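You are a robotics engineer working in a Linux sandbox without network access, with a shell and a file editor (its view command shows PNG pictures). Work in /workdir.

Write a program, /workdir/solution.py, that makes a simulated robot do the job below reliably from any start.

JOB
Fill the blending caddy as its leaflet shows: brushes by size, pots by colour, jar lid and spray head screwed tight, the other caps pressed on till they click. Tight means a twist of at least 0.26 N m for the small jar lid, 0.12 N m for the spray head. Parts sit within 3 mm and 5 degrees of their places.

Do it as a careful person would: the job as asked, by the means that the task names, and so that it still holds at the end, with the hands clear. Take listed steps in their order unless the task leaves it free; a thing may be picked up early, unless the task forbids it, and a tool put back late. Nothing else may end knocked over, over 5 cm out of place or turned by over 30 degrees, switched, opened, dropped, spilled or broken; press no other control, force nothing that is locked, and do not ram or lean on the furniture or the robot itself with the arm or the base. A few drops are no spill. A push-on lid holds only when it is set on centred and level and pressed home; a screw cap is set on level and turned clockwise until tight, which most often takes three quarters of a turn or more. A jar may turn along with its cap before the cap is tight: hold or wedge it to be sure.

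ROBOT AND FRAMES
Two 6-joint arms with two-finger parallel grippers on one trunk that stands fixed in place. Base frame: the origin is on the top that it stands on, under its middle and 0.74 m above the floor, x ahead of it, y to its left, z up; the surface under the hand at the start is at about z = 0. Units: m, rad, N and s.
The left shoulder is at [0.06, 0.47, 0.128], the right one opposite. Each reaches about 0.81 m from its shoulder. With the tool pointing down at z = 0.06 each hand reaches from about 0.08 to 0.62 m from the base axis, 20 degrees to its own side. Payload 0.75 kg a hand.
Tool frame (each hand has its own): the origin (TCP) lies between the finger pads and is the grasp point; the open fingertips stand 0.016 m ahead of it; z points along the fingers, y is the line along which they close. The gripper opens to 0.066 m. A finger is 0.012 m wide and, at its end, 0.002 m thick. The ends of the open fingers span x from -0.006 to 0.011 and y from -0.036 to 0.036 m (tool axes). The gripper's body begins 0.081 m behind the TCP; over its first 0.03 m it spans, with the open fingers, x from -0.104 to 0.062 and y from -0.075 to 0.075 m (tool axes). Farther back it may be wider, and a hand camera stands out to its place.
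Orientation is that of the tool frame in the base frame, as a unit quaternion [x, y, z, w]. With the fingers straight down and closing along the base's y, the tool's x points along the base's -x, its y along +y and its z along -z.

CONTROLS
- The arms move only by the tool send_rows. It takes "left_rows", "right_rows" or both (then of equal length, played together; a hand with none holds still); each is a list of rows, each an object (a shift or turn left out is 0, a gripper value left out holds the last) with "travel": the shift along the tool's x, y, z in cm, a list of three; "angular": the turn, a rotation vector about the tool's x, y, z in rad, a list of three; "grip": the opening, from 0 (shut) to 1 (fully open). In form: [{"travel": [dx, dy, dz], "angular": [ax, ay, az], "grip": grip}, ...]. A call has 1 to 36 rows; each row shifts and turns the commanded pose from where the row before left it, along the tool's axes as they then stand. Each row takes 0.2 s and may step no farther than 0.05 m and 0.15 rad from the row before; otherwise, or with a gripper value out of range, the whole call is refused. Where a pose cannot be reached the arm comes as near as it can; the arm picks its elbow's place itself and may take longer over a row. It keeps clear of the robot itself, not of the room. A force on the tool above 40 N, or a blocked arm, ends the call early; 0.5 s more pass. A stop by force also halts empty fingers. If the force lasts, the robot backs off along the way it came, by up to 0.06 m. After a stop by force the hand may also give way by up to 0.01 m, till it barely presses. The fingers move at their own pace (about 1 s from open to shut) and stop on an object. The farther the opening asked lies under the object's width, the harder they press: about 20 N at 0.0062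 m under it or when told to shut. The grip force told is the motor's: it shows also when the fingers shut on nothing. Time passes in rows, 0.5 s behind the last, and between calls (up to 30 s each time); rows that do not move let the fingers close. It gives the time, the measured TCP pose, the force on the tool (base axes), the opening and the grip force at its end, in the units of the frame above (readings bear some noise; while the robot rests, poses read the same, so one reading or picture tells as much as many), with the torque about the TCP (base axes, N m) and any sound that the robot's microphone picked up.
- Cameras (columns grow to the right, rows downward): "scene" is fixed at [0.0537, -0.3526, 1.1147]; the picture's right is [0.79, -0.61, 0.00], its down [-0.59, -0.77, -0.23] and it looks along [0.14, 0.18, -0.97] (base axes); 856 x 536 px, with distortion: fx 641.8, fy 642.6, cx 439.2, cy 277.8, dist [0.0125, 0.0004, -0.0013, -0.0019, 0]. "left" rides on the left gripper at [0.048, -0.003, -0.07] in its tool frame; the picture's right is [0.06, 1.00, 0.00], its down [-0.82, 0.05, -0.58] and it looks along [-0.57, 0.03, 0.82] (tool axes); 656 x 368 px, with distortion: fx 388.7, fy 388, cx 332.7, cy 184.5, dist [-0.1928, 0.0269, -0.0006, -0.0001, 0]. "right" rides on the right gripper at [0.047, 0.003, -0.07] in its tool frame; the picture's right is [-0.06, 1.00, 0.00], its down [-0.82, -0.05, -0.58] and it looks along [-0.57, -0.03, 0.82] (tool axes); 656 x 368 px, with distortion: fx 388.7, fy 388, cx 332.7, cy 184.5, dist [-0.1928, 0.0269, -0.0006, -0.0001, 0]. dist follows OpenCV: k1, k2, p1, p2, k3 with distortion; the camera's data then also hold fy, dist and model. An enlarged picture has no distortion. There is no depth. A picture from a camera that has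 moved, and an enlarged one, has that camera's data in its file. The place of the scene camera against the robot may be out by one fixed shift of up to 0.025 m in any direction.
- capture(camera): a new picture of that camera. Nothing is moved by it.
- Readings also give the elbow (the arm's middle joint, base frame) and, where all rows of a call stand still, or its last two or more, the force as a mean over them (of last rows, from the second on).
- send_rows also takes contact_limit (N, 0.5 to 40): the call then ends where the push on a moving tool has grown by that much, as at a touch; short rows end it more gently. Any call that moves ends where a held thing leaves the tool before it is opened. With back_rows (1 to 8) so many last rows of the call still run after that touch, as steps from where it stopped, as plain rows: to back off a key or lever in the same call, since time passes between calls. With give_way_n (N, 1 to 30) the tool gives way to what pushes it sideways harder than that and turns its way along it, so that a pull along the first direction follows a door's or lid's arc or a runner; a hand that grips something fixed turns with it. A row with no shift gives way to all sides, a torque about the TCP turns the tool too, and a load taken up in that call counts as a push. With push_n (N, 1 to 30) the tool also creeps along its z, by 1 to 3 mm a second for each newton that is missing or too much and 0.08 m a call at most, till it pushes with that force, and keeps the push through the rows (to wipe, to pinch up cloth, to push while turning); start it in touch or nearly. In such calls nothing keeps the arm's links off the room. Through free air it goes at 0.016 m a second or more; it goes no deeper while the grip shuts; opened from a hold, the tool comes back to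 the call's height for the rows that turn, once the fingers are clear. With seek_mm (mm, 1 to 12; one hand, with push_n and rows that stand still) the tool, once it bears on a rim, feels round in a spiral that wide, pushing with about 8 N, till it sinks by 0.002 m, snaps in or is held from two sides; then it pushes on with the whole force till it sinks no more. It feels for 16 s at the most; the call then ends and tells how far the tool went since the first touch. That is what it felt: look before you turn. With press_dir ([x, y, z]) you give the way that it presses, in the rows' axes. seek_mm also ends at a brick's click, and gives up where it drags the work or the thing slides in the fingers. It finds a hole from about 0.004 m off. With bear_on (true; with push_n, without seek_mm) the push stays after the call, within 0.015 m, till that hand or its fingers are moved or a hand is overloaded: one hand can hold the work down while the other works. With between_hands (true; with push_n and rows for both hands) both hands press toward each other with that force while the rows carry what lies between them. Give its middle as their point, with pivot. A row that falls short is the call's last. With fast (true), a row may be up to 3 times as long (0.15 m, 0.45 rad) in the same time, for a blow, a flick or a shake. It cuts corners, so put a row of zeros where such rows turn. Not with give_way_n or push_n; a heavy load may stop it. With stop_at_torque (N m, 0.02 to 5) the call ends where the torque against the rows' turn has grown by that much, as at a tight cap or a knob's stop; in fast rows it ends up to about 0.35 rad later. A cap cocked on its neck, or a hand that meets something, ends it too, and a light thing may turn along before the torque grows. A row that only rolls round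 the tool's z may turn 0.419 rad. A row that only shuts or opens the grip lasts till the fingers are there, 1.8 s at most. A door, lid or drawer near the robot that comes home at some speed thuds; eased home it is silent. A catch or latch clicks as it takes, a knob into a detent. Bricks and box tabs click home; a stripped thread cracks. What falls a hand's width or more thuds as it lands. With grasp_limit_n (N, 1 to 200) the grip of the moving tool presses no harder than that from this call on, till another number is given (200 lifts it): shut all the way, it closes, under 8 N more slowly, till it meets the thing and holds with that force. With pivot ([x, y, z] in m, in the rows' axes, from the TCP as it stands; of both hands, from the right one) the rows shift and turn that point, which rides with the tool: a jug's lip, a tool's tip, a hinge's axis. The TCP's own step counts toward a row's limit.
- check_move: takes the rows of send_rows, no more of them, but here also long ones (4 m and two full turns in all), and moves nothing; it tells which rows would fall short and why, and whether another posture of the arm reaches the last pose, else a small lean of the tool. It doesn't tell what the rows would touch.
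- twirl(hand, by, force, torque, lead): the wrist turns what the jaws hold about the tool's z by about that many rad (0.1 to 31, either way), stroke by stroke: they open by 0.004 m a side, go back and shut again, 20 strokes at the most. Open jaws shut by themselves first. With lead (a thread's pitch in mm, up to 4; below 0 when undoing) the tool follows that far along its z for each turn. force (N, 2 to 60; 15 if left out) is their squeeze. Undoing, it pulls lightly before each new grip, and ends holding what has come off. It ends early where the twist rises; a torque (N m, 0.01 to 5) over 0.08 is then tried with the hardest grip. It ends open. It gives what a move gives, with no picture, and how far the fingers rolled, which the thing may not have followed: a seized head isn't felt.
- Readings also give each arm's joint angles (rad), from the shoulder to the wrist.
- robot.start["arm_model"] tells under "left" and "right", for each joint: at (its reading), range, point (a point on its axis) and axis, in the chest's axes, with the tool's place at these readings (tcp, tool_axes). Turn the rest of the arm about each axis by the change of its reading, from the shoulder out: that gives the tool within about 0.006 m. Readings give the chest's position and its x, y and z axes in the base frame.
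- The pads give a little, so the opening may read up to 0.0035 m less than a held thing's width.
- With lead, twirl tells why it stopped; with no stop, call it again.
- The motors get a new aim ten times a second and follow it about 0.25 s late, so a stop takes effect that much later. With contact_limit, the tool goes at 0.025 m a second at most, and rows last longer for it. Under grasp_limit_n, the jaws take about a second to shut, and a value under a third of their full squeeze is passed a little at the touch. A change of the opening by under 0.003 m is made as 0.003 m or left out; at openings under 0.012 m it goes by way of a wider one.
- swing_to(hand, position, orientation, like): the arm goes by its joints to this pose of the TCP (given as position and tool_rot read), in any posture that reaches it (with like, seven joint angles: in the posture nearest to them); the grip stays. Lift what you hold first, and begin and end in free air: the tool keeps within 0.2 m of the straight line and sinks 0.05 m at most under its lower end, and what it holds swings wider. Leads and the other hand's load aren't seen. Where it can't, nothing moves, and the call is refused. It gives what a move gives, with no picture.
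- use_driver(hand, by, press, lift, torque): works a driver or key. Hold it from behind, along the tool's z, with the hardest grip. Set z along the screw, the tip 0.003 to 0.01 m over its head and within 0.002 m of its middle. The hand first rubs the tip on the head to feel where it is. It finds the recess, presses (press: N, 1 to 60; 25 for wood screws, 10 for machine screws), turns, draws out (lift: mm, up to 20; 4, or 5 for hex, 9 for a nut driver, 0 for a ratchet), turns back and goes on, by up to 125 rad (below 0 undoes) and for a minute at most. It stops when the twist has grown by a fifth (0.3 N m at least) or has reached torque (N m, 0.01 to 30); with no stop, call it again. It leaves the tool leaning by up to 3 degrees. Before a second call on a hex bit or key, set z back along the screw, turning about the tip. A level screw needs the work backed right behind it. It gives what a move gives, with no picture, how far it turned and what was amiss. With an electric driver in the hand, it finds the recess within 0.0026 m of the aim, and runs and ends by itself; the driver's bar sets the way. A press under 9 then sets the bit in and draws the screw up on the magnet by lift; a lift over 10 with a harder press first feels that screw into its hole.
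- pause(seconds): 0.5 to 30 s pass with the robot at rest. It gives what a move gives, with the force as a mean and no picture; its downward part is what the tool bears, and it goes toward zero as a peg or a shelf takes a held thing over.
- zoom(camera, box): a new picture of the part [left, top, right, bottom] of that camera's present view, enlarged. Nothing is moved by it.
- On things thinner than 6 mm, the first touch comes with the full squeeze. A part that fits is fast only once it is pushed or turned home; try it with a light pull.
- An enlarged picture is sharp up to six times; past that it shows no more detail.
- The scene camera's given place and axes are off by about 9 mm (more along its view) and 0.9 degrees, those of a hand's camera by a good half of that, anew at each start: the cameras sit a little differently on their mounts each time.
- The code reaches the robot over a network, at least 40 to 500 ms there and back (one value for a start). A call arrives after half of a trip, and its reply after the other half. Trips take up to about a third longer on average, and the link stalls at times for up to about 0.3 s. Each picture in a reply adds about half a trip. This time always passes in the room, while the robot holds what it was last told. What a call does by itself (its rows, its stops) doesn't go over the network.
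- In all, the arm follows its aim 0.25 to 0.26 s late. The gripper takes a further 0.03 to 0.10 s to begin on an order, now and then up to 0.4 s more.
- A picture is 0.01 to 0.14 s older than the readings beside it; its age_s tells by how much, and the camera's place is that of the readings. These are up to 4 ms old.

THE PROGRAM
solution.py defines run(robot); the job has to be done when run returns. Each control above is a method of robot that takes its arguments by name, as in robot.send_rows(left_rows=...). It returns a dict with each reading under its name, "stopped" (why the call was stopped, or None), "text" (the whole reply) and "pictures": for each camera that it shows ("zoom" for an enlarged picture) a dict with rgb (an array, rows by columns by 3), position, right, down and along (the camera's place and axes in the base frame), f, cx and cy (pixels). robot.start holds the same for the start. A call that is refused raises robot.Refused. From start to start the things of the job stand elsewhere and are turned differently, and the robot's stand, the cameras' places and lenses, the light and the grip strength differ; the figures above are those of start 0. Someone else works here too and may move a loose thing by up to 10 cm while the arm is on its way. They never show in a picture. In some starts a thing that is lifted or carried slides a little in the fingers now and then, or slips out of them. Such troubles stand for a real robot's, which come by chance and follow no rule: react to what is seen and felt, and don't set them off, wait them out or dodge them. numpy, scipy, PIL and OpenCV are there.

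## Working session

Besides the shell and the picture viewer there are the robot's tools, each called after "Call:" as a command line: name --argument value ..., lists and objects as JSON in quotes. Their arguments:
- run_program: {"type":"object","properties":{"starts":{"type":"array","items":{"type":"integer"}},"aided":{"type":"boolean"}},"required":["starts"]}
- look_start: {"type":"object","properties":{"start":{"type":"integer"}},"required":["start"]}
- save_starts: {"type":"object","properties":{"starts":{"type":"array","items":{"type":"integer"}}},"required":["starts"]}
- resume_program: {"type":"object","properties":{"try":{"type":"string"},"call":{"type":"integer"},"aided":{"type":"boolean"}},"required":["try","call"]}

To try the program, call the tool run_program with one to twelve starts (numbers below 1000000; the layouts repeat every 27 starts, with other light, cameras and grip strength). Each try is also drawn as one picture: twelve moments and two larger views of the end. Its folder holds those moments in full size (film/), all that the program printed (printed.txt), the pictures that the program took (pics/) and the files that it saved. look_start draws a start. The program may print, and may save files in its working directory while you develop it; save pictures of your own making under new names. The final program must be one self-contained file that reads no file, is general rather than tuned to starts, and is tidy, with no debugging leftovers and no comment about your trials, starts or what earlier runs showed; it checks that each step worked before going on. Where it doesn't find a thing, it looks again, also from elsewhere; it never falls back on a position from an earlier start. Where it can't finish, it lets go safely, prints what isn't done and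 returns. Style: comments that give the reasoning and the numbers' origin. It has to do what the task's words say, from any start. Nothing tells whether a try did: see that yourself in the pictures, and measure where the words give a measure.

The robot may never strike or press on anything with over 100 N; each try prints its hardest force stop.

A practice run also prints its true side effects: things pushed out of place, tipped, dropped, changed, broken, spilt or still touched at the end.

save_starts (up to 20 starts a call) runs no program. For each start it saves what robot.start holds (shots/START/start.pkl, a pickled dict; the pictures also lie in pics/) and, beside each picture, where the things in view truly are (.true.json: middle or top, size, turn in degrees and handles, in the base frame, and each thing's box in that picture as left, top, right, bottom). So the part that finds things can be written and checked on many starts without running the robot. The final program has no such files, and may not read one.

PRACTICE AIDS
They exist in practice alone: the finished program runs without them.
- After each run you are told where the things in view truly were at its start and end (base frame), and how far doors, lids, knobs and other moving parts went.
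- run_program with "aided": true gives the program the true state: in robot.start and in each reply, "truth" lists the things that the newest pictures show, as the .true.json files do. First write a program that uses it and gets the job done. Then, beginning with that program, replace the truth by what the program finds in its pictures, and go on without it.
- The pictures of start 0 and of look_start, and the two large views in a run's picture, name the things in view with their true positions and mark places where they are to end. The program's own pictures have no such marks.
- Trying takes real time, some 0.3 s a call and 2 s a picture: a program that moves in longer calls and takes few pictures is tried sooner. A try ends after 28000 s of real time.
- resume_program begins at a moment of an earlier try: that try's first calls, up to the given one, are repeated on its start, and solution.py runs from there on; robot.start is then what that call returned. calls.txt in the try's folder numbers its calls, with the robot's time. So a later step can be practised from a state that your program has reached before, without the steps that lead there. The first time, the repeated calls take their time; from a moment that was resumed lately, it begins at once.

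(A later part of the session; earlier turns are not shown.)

```bash
cd /workdir && ls && wc -l src/*.py dev/*.py
```

```text
build.py
dev
pics
runs
shots
solution.py
src
start0
tmp
   111 src/10_head.py
   288 src/20_arm.py
   205 src/30_view.py
    78 src/40_shapes.py
   157 src/50_space.py
   102 src/60_find.py
   116 src/70_cell.py
    31 dev/e1.py
    10 dev/e2.py
    75 dev/harness.py
  1134 dev/lib.py
    16 dev/t_fake.py
  2323 total
```

```bash
cd /workdir && cat src/10_head.py src/20_arm.py
```

```text
"""Fill the blending caddy as its leaflet shows."""
import itertools

import cv2
import numpy as np
from scipy.optimize import least_squares
from scipy.spatial.transform import Rotation

MM = 1e-3
DEG = np.pi / 180
X, Y, Z = np.eye(3)


class Trouble(Exception):
    """A step did not work out; the text says what was seen or felt."""


# ------------------------------------------------------------------------------------------------
# Poses are 4 x 4 matrices. Nearly everything takes stacks of them, so that many are tried at once.
# ------------------------------------------------------------------------------------------------

def shift(offset):
    offset = np.asarray(offset, float)
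    pose = np.broadcast_to(np.eye(4), offset.shape[:-1] + (4, 4)).copy()
    pose[..., :3, 3] = offset
    return pose


def turn(axis, angle):
    """Turn about the x, y or z axis (axis = 0, 1, 2)."""
    angle = np.asarray(angle, float)
    pose = shift(np.zeros(angle.shape + (3,)))
    a, b = (axis + 1) % 3, (axis + 2) % 3
    pose[..., a, a] = pose[..., b, b] = np.cos(angle)
    pose[..., b, a] = np.sin(angle)
    pose[..., a, b] = -np.sin(angle)
    return pose


def twist(vector):
    """Pose from a rotation vector followed by a shift (six numbers)."""
    vector = np.asarray(vector, float)
    pose = shift(vector[..., 3:])
    pose[..., :3, :3] = Rotation.from_rotvec(vector[..., :3].reshape(-1, 3)).as_matrix().reshape(
        vector.shape[:-1] + (3, 3))
    return pose


def untwist(pose):
    turns = Rotation.from_matrix(pose[..., :3, :3].reshape(-1, 3, 3)).as_rotvec()
    return np.concatenate([turns.reshape(pose.shape[:-2] + (3,)), pose[..., :3, 3]], -1)


def inverse(pose):
    back = np.zeros_like(pose)
    back[..., :3, :3] = np.swapaxes(pose[..., :3, :3], -1, -2)
    back[..., :3, 3] = -(back[..., :3, :3] @ pose[..., :3, 3:])[..., 0]
    back[..., 3, 3] = 1
    return back


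def moved(pose, points):
    """Points (n x 3) carried by one pose or by each of a stack."""
    return points @ np.swapaxes(pose[..., :3, :3], -1, -2) + pose[..., None, :3, 3]


def spot(pose, point):
    return pose[..., :3, :3] @ np.asarray(point, float) + pose[..., :3, 3]


def length(vector):
    return np.linalg.norm(vector, axis=-1)


def unit(vector):
    return vector / (length(vector)[..., None] + 1e-12)


def angle_between(a, b):
    return np.arctan2(length(np.cross(a, b)), np.sum(a * b, -1))


def swing(a, b):
    """The shortest turn that takes direction a to direction b."""
    vector = unit(np.cross(a, b)) * angle_between(a, b)[..., None]
    return twist(np.concatenate([vector, 0 * vector], -1))


def about(point, pose):
    """The same turn, made about a point."""
    return shift(point) @ pose @ shift(-np.asarray(point))


def heading(vector):
    return np.arctan2(vector[..., 1], vector[..., 0])


def wrapped(angle):
    return (angle + np.pi) % (2 * np.pi) - np.pi


def grid(*axes):
    """All combinations of the given values, one per row."""
    return np.stack(np.meshgrid(*axes, indexing='ij'), -1).reshape(-1, len(axes)).astype(float)


def circle(count):
    angles = np.arange(count) * 2 * np.pi / count
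    return np.c_[np.cos(angles), np.sin(angles), 0 * angles]


# ------------------------------------------------------------------------------------------------
# The arms
# ------------------------------------------------------------------------------------------------

# Link lengths and joint ranges of robot.start["arm_model"], for joint angles of zero with upper
# arm, forearm and hand all pointing up.
UPPER_ARM = np.array([0.05955, 0, 0.3])
FOREARM = 0.3
HAND = shift([0, 0, 0.1997]) @ twist([0, -0.0008, -0.0008, 0, 0, 0])
JOINT_LOW = np.array([-3.054, -1.815, 0.035, -3.054, 0.2, -3.054])  # wrist kept bent one way
JOINT_HIGH = np.array([3.054, 1.221, 3.106, 3.054, 2.199, 3.054])
JOINT_RESERVE = 0.05    # the command leads a joint by up to 0.04 rad and has to stay in range too
FULL_OPENING = 0.066

# Mass (kg), link number and centre of the moving links, as published for this make of arm.
LINK_MASSES = [(0.79, 1, [0.02, 0, 0.2]), (0.74, 3, [0, 0, 0.16]),
               (0.115, 4, [0, 0, 0.04]), (0.6, 5, [-0.012, 0, 0.11])]
# How far each joint gives way per N m, and how far friction lets it trail its command (rad; at
# the shoulder more with the load). Measured by approaching poses from both sides.
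GIVE = np.array([4.3, 2.7, 3.5, 11.5, 9.5, 38]) * 1e-3
FRICTION_LAG = np.array([4.5, 6, 7.3, 2.3, 2, 4.5]) * 1e-3
FRICTION_LAG_PER_LOAD = np.array([0, 0.85, 0, 0, 0, 0]) * 1e-3
MAX_ROWS = 36


def link_frames(angles):
    """The frame behind each of the six joints and that of the tool, from the shoulder."""
    waist = turn(2, angles[..., 0])
    upper = waist @ turn(1, angles[..., 1])
    elbow = upper @ shift(UPPER_ARM) @ turn(1, angles[..., 2])
    fore = elbow @ turn(2, angles[..., 3])
    wrist = fore @ shift(FOREARM * Z) @ turn(1, angles[..., 4])
    roll = wrist @ turn(2, angles[..., 5])
    return np.stack([waist, upper, elbow, fore, wrist, roll, roll @ HAND], -3)


def joint_axes(frames):
    """A point on each joint's axis, and the axis."""
    axes = [frames[..., joint, :3, axis] for joint, axis in enumerate((2, 1, 1, 2, 1, 2))]
    return frames[..., :6, :3, 3], np.stack(axes, -2)


def joint_torques(frames, point, force, moment=0 * Z):
    """What a force at a point and a moment amount to at each joint."""
    pivots, axes = joint_axes(frames)
    return np.sum(axes * (np.cross(point[..., None, :] - pivots, force) + moment), -1)


def weight_torques(frames):
    return sum(joint_torques(frames, spot(frames[..., link, :, :], centre), -9.81 * mass * Z)
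               * (np.arange(6) <= link) for mass, link, centre in LINK_MASSES)


def solve_angles(tool):
    """Joint angles, elbow up, for a tool pose from the shoulder; NaN where it is out of reach."""
    roll = tool @ inverse(HAND)
    wrist = roll[..., :3, 3]
    upper, kink = length(UPPER_ARM), np.arctan2(UPPER_ARM[0], UPPER_ARM[2])
    cosine = (length(wrist) ** 2 - upper ** 2 - FOREARM ** 2) / (2 * upper * FOREARM)
    bend = np.arccos(np.clip(cosine, -1, 1))
    waist = heading(wrist)
    shoulder = (np.arctan2(length(wrist[..., :2]), wrist[..., 2]) - kink
                - np.arctan2(FOREARM * np.sin(bend), upper + FOREARM * np.cos(bend)))
    rest = inverse(turn(2, waist) @ turn(1, shoulder + bend + kink)) @ roll
    angles = np.stack([waist, shoulder, bend + kink, heading(rest[..., :3, 2]),
                       np.arccos(np.clip(rest[..., 2, 2], -1, 1)),
                       np.arctan2(rest[..., 2, 1], -rest[..., 2, 0])], -1)
    # Nearly stretched (under 0.35 rad of bend), the arm can no longer be steered along its length.
    return np.where(bend[..., None] > 0.35, angles, np.nan)


def span(a, b):
    """About how far the hand's outermost parts move between two postures, in metres."""
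    return length((a - b) * [0.5, 0.5, 0.4, 0.22, 0.22, 0.11])


class Arm:
    """One arm, steered by its true joint angles.

    The motors' readings are off by constant angles, and the joints sag and trail their command.
    Calibration gives the first, and the second is added to every command. What is left is a
    scatter of about 0.5 mm at the end of each move, which only short, guided steps get below.
    """

    # Expected size of what calibration finds: joint offsets, flexing per N m at shoulder and
    # elbow, the camera on its mount (turn, shift) and the arm on the table (turn, shift).
    SPREAD = np.r_[[0.04] * 6, [0.001] * 2, [0.008] * 3, [0.006] * 3, [0.002] * 3, [0.003] * 3]

    def __init__(self, robot, name):
        self.robot, self.name = robot, name
        side = 1 if name == 'left' else -1
        self.shoulder = shift([0.06, 0.47 * side, 0.128])
        self.signs = np.array([-side, 1, 1, -side, 1, -side])    # the left arm is a mirror image
        self.held = None            # the part in the fingers
        self.grasp = None           # its pose in the tool frame
        self.sent = None            # the commanded pose, which the rows are relative to
        self.sides = np.zeros(6)    # the way each joint last moved
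        self.trim = np.zeros(6)     # what the command lacked at the last fine move
        self.white = None           # the colour of the bare table in this arm's camera
        self.text = ''
        self.calibrate(np.zeros(len(self.SPREAD)))
        self.take_readings(robot.start)
        self.goal = self.angles
        self.stated_mount = inverse(self.stated_tool(self.readings)) @ stated_camera(
            robot.start['pictures'][name])

    # -- geometry --

    def calibrate(self, errors):
        self.errors = errors
        self.offsets = errors[:6]
        self.flex = np.r_[0, errors[6:8], 0, 0, 0]
        self.mount_error = twist(errors[8:14])
        self.base = self.shoulder @ twist(errors[14:20])

    def true_angles(self, readings):
        angles = readings + self.offsets
        return angles + self.flex * weight_torques(link_frames(angles))

    def tool_at(self, angles):
        return self.base @ link_frames(angles)[..., 6, :, :]

    def stated_tool(self, readings):
        return self.shoulder @ link_frames(readings)[..., 6, :, :]

    def in_range(self, angles):
        readings = angles - self.offsets
        return np.all((readings > JOINT_LOW + JOINT_RESERVE) & (readings < JOINT_HIGH - JOINT_RESERVE), -1)

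    def angles_for(self, tool):
        """True joint angles for true tool poses; NaN where the arm cannot take them."""
        angles = solve_angles(inverse(self.base) @ tool)
        angles = wrapped(angles - self.offsets) + self.offsets
        return np.where(self.in_range(angles)[..., None], angles, np.nan)

    @property
    def angles(self):
        return self.true_angles(self.readings)

    @property
    def tool(self):
        return self.tool_at(self.angles)

    @property
    def mount(self):
        return self.stated_mount @ self.mount_error

    # -- talking to the robot --

    def take_readings(self, reply):
        """Joint readings come in steps of 0.1 degree; the TCP's 0.1 mm steps sharpen them."""
        coarse = np.array(reply[self.name + '_joint angles'])[[0, 1, 3, 4, 5, 6]] * self.signs
        frames = self.shoulder @ link_frames(coarse)
        pivots, axes = joint_axes(frames)
        lever = np.cross(axes, frames[6, :3, 3] - pivots).T
        miss = np.array(reply[self.name + '_position']) - frames[6, :3, 3]
        self.readings = coarse + lever.T @ np.linalg.solve(lever @ lever.T + 0.06 ** 2 * np.eye(3), miss)
        self.opening = reply[self.name + '_gripper_width']
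        self.force = np.array(reply[self.name + '_ft_force'])
        self.moment = np.array(reply[self.name + '_moment'])

    def commands(self, path, sides, load=None):
        """Motor commands that bring the joints to these angles and let the tool bear a load."""
        frames = link_frames(path)
        weight = weight_torques(frames)
        torque = -weight
        if load is not None:
            torque = torque + joint_torques(frames, frames[..., 6, :3, 3], load[:3], load[3:])
        lag = sides * (FRICTION_LAG + FRICTION_LAG_PER_LOAD * abs(torque))
        return path - self.offsets - self.flex * weight + GIVE * torque + lag + self.trim

    def take_hold(self):
        """Command the pose that the arm is in. After a stop the commanded pose isn't known."""
        self.goal = self.angles
        command = self.commands(self.goal, 0 * self.sides)
        pose = self.stated_tool(command)
        like = np.insert(command * self.signs, 2, 0)
        try:
            reply = self.robot.swing_to(hand=self.name, position=pose[:3, 3].tolist(), like=like.tolist(),
                                        orientation=Rotation.from_matrix(pose[:3, :3]).as_quat().tolist())
        except self.robot.Refused as refusal:
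            raise Trouble(f'the {self.name} arm takes no command: {refusal}')
        self.sent = pose
        self.take_readings(reply)

    def send(self, commands, grips=None, **options):
        """Send motor commands, one per row, in as many calls as it takes."""
        if self.sent is None:
            self.take_hold()
        rows, last = [], self.sent
        for index, pose in enumerate(self.stated_tool(commands)):
            step = untwist(inverse(last) @ pose)
            pieces = int(max(length(step[:3]) / 0.148, length(step[3:]) / 0.049)) + 1
            for piece in range(1, pieces + 1):
                part = untwist(inverse(twist(step * (piece - 1) / pieces)) @ twist(step * piece / pieces))
                rows.append({'travel': (part[3:] * 100).tolist(), 'angular': part[:3].tolist()})
                if grips is not None:
                    rows[-1]['grip'] = float(np.clip(grips[index] / FULL_OPENING, 0, 1))
            last = pose
        for first in range(0, len(rows), MAX_ROWS):
            self.sent = None
            reply = self.robot.send_rows(**{self.name + '_rows': rows[first:first + MAX_ROWS]}, **options)
            self.take_readings(reply)
            self.text = reply['text']
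            if reply['stopped']:
                raise Trouble(f'the {self.name} arm was stopped: {reply["stopped"]}')
        self.sent = last

    # -- moving --

    def timed(self, path, speed):
        """One set of angles per row along a path, starting and ending gently."""
        steps = untwist(inverse(self.tool_at(path[:-1])) @ self.tool_at(path[1:]))
        rows = np.max([length(steps[:, 3:]) / 0.035, length(steps[:, :3]) / 0.135,
                       abs(np.diff(path, axis=0)).max(1) / 0.16], 0) / speed
        along = np.r_[0, np.cumsum(rows + 1e-9)]
        count = int(np.ceil(along[-1] + min(2, along[-1])))
        pace = np.minimum(np.minimum(np.arange(1, count + 1), np.arange(count, 0, -1)), 3)
        marks = np.cumsum(pace) / pace.sum() * along[-1]
        return np.stack([np.interp(marks, along, column) for column in path.T], 1)

    def follow(self, *legs, speed=1.0, opening=None, load=None, free=True):
        """Go along paths in joint space, slowing down between them. A free move has to arrive."""
        anchor = self.angles
        path = np.vstack([self.timed(leg, speed) for leg in legs])
        self.trim = self.trim * np.exp(-span(anchor, path[-1]) / 0.1)
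        sides = []
        for angles in path:
            going = abs(angles - anchor) > 0.003    # less than that is within the scatter
            self.sides = np.where(going, np.sign(angles - anchor), self.sides)
            anchor = np.where(going, angles, anchor)
            sides.append(self.sides)
        self.goal = path[-1]
        self.send(self.commands(path, np.array(sides), load), None if opening is None else [opening] * len(path))
        if free and span(self.angles, self.goal) > 0.015:
            self.sent = None
            raise Trouble(f'the {self.name} arm fell short by {span(self.angles, self.goal):.3f} m')

    def step(self, angles, load=None):
        """One short row, with every joint driven the way it last went."""
        self.goal = angles
        self.send(self.commands(angles[None], self.sides, load))

    def creep(self, pose, points=np.zeros((1, 3)), within=0.45 * MM):
        """Come down onto a pose in short steps, until points of the tool frame are that well over
        their places. All joints come from one side, so that friction acts alike at each step."""
        goal = self.angles_for(pose)
        down = goal - self.angles_for(shift(1.8 * MM * Z) @ pose)
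        if np.isnan(down).any():
            raise Trouble(f'the {self.name} arm cannot reach the place')
        sides = np.where(down < 0, -1, 1)
        down = sides * np.maximum(abs(down), [0.002, 0, 0, 0.002, 0.002, 0.002])
        for lead in (3, 2, 2, 2, 2, 2):
            self.follow(np.array([self.angles, goal - (lead + 1) * down]), np.array([goal - (lead + 1) * down, goal - lead * down]))
            self.sides = sides
            for left in range(lead - 1, -1, -1):
                self.trim = self.trim + 0.8 * (self.goal - self.angles)
                self.step(goal - left * down)
            if length((moved(pose, points) - moved(self.tool, points))[:, :2]).max() < within:
                break
        self.trim = self.trim + 0.8 * (self.goal - self.angles)

    def line(self, *poses, start=None):
        """The joint path that takes the tool straight from pose to pose."""
        start = self.angles if start is None else start
        tools, last = [], self.tool_at(start)
        for pose in poses:
            step = untwist(inverse(last) @ pose)
            count = int(max(length(step[:3]) / 0.03, length(step[3:]) / 0.006)) + 1
            tools.append(last @ twist(np.arange(1, count + 1)[:, None] / count * step))
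            last = pose
        path = np.vstack([start, self.angles_for(np.concatenate(tools))])
        if not abs(np.diff(path, axis=0)).max() < 0.35:
            raise Trouble(f'the {self.name} arm cannot go straight there')
        return path

    def grip(self, opening, **options):
        """Move the fingers only, and wait for them."""
        if self.sent is None:
            self.take_hold()
        row = {'grip': float(np.clip(opening / FULL_OPENING, 0, 1))}
        reply = self.robot.send_rows(**{self.name + '_rows': [row]}, **options)
        self.take_readings(reply)
        self.text = reply['text']
        if reply['stopped']:
            self.sent = None
```

```bash
cd /workdir && cat src/30_view.py src/40_shapes.py
```

```text
# ------------------------------------------------------------------------------------------------
# Pictures, and fitting the edges of a known shape to them
# ------------------------------------------------------------------------------------------------

def stated_camera(picture):
    pose = shift(picture['position'])
    left, _, right = np.linalg.svd(np.array([picture['right'], picture['down'], picture['along']]).T)
    pose[:3, :3] = left @ right
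    return pose


def finger_section(z, opening):
    """The x range and the inner and outer y of a finger, a wedge, at this z of the tool frame."""
    back = 0.016 - z
    return (-0.004 - 0.213 * back, 0.009 + 0.373 * back,
            opening / 2, opening / 2 + np.minimum(0.002 + 0.386 * back, 0.024))


class View:
    """A picture of a hand camera, with the true place of the camera."""

    def __init__(self, picture, arm):
        self.rgb = np.ascontiguousarray(picture['rgb'][..., :3])
        self.size = np.array(self.rgb.shape[1::-1])
        self.focal = np.array([picture['f'], picture.get('fy', picture['f'])])
        self.centre = np.array([picture['cx'], picture['cy']])
        self.dist = picture.get('dist', [0] * 5)
        self.stated = stated_camera(picture)
        self.arm, self.readings, self.opening = arm, arm.readings, arm.opening
        self.place()

    def place(self):
        """Work out the camera's true pose from the arm's present calibration."""
        arm = self.arm
        self.pose = (arm.tool_at(arm.true_angles(self.readings)) @ inverse(arm.stated_tool(self.readings))
                     @ self.stated @ arm.mount_error)
        self.tool = self.pose @ inverse(arm.mount)
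        self.eye = self.pose[:3, 3]
        self.fingers = np.zeros(self.rgb.shape[:2], np.uint8)
        for side in (-1, 1):
            outline = []
            for z in np.linspace(0.016, -0.06, 20):
                low, high, inner, outer = finger_section(z, self.opening)
                outline += [[x, side * y, z + MM] for x in np.linspace(low - MM, high + MM, 5)
                            for y in (inner - 0.6 * MM + 0.06 * (0.016 - z), outer + 1.5 * MM)]
            self.paint(self.fingers, moved(self.tool, np.array(outline)), 1)

    def pixels(self, points):
        """Pixel and depth of points of the world. Far outside the picture the lens model is capped."""
        local = (points - self.eye) @ self.pose[:3, :3]
        depth = local[..., 2]
        x, y = (local[..., axis] / np.maximum(depth, 1e-4) for axis in (0, 1))
        k1, k2, p1, p2, _ = self.dist
        r2 = np.minimum(x * x + y * y, 2.2)
        gain = 1 + k1 * r2 + k2 * r2 * r2
        skew = 2 * np.clip(p1 * y + p2 * x, -0.01, 0.01)
        bent = np.stack([x * (gain + skew) + p2 * r2, y * (gain + skew) + p1 * r2], -1)
        return np.clip(self.centre + self.focal * bent, -2e4, 2e4), depth

    def paint(self, canvas, points, value):
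        """Fill the outline of a convex body."""
        pixels, depth = self.pixels(points)
        if np.sum(depth > 0.005) > 2:
            cv2.fillConvexPoly(canvas, cv2.convexHull(np.rint(pixels[depth > 0.005]).astype(np.int32)), value)

    def lookup(self, image, pixels):
        index = np.clip(np.rint(pixels).astype(int), 0, self.size - 1)
        return image[index[..., 1], index[..., 0]]

    def shows(self, pixels):
        """Whether pixels lie in the picture and beside the fingers."""
        return np.all((pixels > 2) & (pixels < self.size - 3), -1) & (self.lookup(self.fingers, pixels) == 0)

    def nearest(self, bodies):
        """A rough depth picture of convex bodies, each given by points on it."""
        depth = np.full(self.rgb.shape[:2], 9, np.float32)
        ranges = [float(self.pixels(points.mean(0))[1]) for points in bodies]
        for index in np.argsort(ranges)[::-1]:
            self.paint(depth, bodies[index], ranges[index])
        return cv2.erode(depth, np.ones((5, 5), np.uint8))

    def smooth(self, blur):
        """The picture with the bare table as a grey of 170, whatever the camera's gain and cast."""
        return cv2.GaussianBlur(self.rgb * (170 / self.arm.white).astype(np.float32), (0, 0), blur)


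def sample(image, pixels):
    """Values of an image between its pixels."""
    flat = pixels.reshape(-1, 2).astype(np.float32)
    flat = np.vstack([flat, np.zeros((-len(flat) % 1024, 2), np.float32)]).reshape(-1, 1024, 2)
    values = cv2.remap(image, flat, None, cv2.INTER_LINEAR, borderMode=cv2.BORDER_REPLICATE)
    return values.reshape((-1,) + image.shape[2:])[:pixels.size // 2].reshape(pixels.shape[:-1] + image.shape[2:])


class Edges:
    """Points on the edges of a shape, with the edge's direction there.

    sense is 1 where the picture has to be darker on the left of the edge, and 0 where it may be
    either. group tells the edges apart.
    """

    def __init__(self, pieces):
        self.points = np.vstack([piece[0] for piece in pieces])
        self.along = np.vstack([np.broadcast_to(piece[1], np.shape(piece[0])) for piece in pieces])
        self.sense = np.concatenate([np.full(len(piece[0]), piece[2]) for piece in pieces])
        self.group = np.concatenate([np.full(len(piece[0]), index) for index, piece in enumerate(pieces)])

    def seen_from(self, view, pose, depths=None):
        """Pixels, the direction across the edge in the picture, and which points are in sight."""
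        pixels, depth = view.pixels(moved(pose, self.points))
        ahead = unit(view.pixels(moved(pose, self.points + 1e-4 * self.along))[0] - pixels)
        visible = view.shows(pixels) & (depth > 0.02)
        if depths is not None:
            visible &= view.lookup(depths, pixels) > depth
        return pixels, np.stack([-ahead[..., 1], ahead[..., 0]], -1), visible


def contrast(before, after, sense):
    """How much of an edge lies between two colours, whatever the brightness of the picture."""
    change = (after - before) / (0.5 * (after + before).mean(-1, keepdims=True) + 20)
    return np.where(sense > 0, change.mean(-1), np.sqrt(np.mean(change ** 2, -1)))


def score_poses(view, edges, poses, blur, depths=None):
    """For each pose, how many of the edge points lie on an edge of the picture."""
    image = view.smooth(blur)
    scores = []
    for first in range(0, len(poses), 1000):
        pixels, across, visible = edges.seen_from(view, poses[first:first + 1000], depths)
        strength = contrast(sample(image, pixels - blur * across), sample(image, pixels + blur * across),
                            edges.sense)
        scores.append(np.sum(np.tanh(strength / 0.1) * visible, 1))
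    return np.concatenate(scores)


class Fit:
    """The pose of a shape that puts its edges on those of some pictures.

    spread says how far the pose may be from the one expected: turns about and shifts along the
    shape's own axes, next to zero for what is known. reaches (pixels) go from coarse to fine.
    """

    def __init__(self, views, shape, pose, spread, reaches=(6, 3, 2, 1.5), expected=None, blockers=()):
        self.pose = pose
        expected = pose if expected is None else expected
        prior = np.diag(1 / np.maximum(spread, 1e-6) ** 2)
        sights = [(view, view.smooth(0.7), view.nearest(blockers) if len(blockers) else None) for view in views]
        for reach in reaches:
            found = [self.search(view, image, depths, shape, reach) for view, image, depths in sights]
            slope, offsets, strengths, self.groups = (np.concatenate(part) for part in zip(*found))
            drift = untwist(inverse(expected) @ self.pose)
            step = np.zeros(6)
            for width in np.geomspace(reach, max(reach / 4, 0.5), 6):
                misses = offsets - (slope @ step)[:, None]
                merit = np.tanh(strengths / 0.08) / (1 + (misses / width) ** 2) ** 2
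                pick = np.arange(len(merit)), merit.argmax(1)
                weights = merit[pick] / 0.5 ** 2    # edges are found to about half a pixel
                self.information = slope.T @ (slope * weights[:, None])
                step = np.linalg.solve(self.information + prior, slope.T @ (weights * offsets[pick]) - prior @ drift)
            self.pose = self.pose @ twist(step)
        self.hits = np.any((abs(offsets - (slope @ step)[:, None]) < 0.9) & (strengths > 0), 1)
        self.count = int(self.hits.sum())
        self.share = self.count / max(len(self.hits), 1)
        self.covariance = np.linalg.inv(self.information + prior)

    def search(self, view, image, depths, shape, reach):
        """Look across each edge for the three clearest changes of colour."""
        edges = shape.edges(spot(inverse(self.pose), view.eye))
        pixels, across, visible = edges.seen_from(view, self.pose, depths)
        points, pixels, across = edges.points[visible], pixels[visible], across[visible]
        if not len(points):
            return np.zeros((0, 6)), np.zeros((0, 3)), np.zeros((0, 3)), np.zeros(0, int)
        gradient = np.stack([np.sum((view.pixels(moved(self.pose, points + 1e-5 * axis))[0] - pixels) * across, 1)
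                             for axis in np.eye(3)], 1) / 1e-5
        steps = np.arange(-reach - 1.5, reach + 1.6, 0.5)
        line = pixels[:, None] + steps[:, None] * across[:, None]
        aside = across[:, None, ::-1] * [1, -1]
        colours = sum(sample(image, line + side * aside) for side in (-1.2, 0, 1.2)) / 3
        strength = contrast(colours[:, :-2], colours[:, 2:], edges.sense[visible, None])
        before, peak, after = strength[:, :-2], strength[:, 1:-1], strength[:, 2:]
        offsets = steps[2:-2] + 0.25 * (after - before) / np.maximum(2 * peak - before - after, 1e-6)
        floor = np.maximum(0.018, 0.2 * strength.max(1, keepdims=True))
        peak = np.where((peak >= before) & (peak > after) & (peak > floor), peak, 0)
        best = np.argsort(-peak, 1)[:, :3]
        strengths = np.take_along_axis(peak, best, 1)
        return (np.c_[np.cross(points, gradient), gradient], np.take_along_axis(offsets, best, 1) * (strengths > 0),
                strengths, edges.group[visible])


class Plan:
    """A level piece of the world, to redraw pictures on as if seen from straight above."""

    def __init__(self, low, high, step):
        self.low, self.step = np.array(low, float), step
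        xs, ys = (np.arange(a, b, step) for a, b in zip(low, high))
        self.shape = len(xs), len(ys)
        self.cells = grid(xs, ys).reshape(self.shape + (2,))

    def redraw(self, view, height):
        """The picture on the plane at this height, and where it shows that plane."""
        pixels, depth = view.pixels(np.dstack([self.cells, np.full(self.shape, height)]))
        image = cv2.remap(view.smooth(0.5), pixels.astype(np.float32), None, cv2.INTER_LINEAR)
        return image, view.shows(pixels) & (depth > 0.02)


# ------------------------------------------------------------------------------------------------
# The caddy and its parts. Sizes were measured in close pictures and are given in millimetres.
# ------------------------------------------------------------------------------------------------

def ring_edge(centre, radius, sense=0, spacing=4 * MM):
    around = circle(max(14, int(2 * np.pi * radius / spacing)))
    return np.asarray(centre) + radius * around, np.cross(Z, around), sense


def straight_edge(start, end, spacing=4 * MM):
    start, end = np.asarray(start, float), np.asarray(end, float)
    count = max(2, int(length(end - start) / spacing))
    return start + (np.arange(count)[:, None] + 0.5) / count * (end - start), unit(end - start), 0


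class Solid:
    """A box, or a cylinder along its z, by the pose of its middle and its half sizes."""

    def __init__(self, pose, half, cylinder=False):
        self.pose, self.half, self.cylinder = pose, np.array(half, float), cylinder
        base = circle(12) if cylinder else grid([-1, 1], [-1, 1], [0])
        self.corners = moved(pose, np.vstack([base + Z, base - Z]) * self.half)
        self.low, self.high = self.corners.min(0), self.corners.max(0)

    def distance(self, points):
        local = abs((points - self.pose[:3, 3]) @ self.pose[:3, :3])
        if self.cylinder:
            local = np.stack([length(local[..., :2]), local[..., 2]], -1)
        beyond = local - self.half[-local.shape[-1]:]
        return length(np.maximum(beyond, 0)) + np.minimum(beyond.max(-1), 0)


def box(pose, low, high):
    low, high = np.array(low, float), np.array(high, float)
    return Solid(pose @ shift((low + high) / 2), (high - low) / 2)


def rod(start, end, radius):
    start, end = np.array(start, float), np.array(end, float)
    return Solid(shift((start + end) / 2) @ swing(Z, end - start + 1e-9), [radius, radius, length(end - start) / 2], True)


class Caddy:
    """The caddy's frame lies under its middle: x along the rows, y from the pots to the brushes."""

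    TOP, FLOOR = 24 * MM, 10 * MM
    LOW, HIGH = np.array([-145, -96.5, 0]) * MM, np.array([145, 97.6, 24]) * MM
    # x, y and radius of each part's hole, as the leaflet assigns them
    HOLES = {name: np.array(hole) * MM for name, hole in {
        'white pot': (-99, -64.4, 20), 'teal pot': (-33, -64.4, 20),
        'blue pot': (33, -64.4, 20), 'purple pot': (99, -64.4, 20),
        'bottle': (-90, 3.7, 19), 'jar': (0, 3.7, 25), 'cup': (90, 3.7, 25),
        'white brush': (-95.1, 75.7, 5.7), 'green brush': (-57.1, 75.7, 5.7),
        'blue brush': (-15.1, 75.7, 5.7), 'red brush': (33.9, 75.7, 5.7),
        'black brush': (89.9, 75.7, 5.7)}.items()}
    POSTS = np.array([[-129, 75.7, 0], [129, 75.7, 0]]) * MM
    SHOULDER, PIN_TOP = 74 * MM, 89 * MM

    def __init__(self):
        # A dark hole looks 0.33 mm smaller in radius than it is.
        pieces = [ring_edge([x, y, self.TOP], radius - 0.33 * MM, 1) for x, y, radius in self.HOLES.values()]
        (x0, y0, _), (x1, y1, z) = self.LOW, self.HIGH
        corners = np.array([[x0, y0, z], [x1, y0, z], [x1, y1, z], [x0, y1, z]])
        pieces += [straight_edge(a, b, 12 * MM) for a, b in zip(corners, np.roll(corners, 1, 0))]
        self.outline = Edges(pieces)

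    def edges(self, eye):
        return self.outline

    def solids(self, pose):
        return [box(pose, self.LOW, self.HIGH)] + [
            rod(spot(pose, post + low * Z), spot(pose, post + high * Z), radius) for post in self.POSTS
            for low, high, radius in ((self.TOP, self.SHOULDER, 8 * MM), (self.SHOULDER, self.PIN_TOP, 4 * MM))]


CADDY = Caddy()
```

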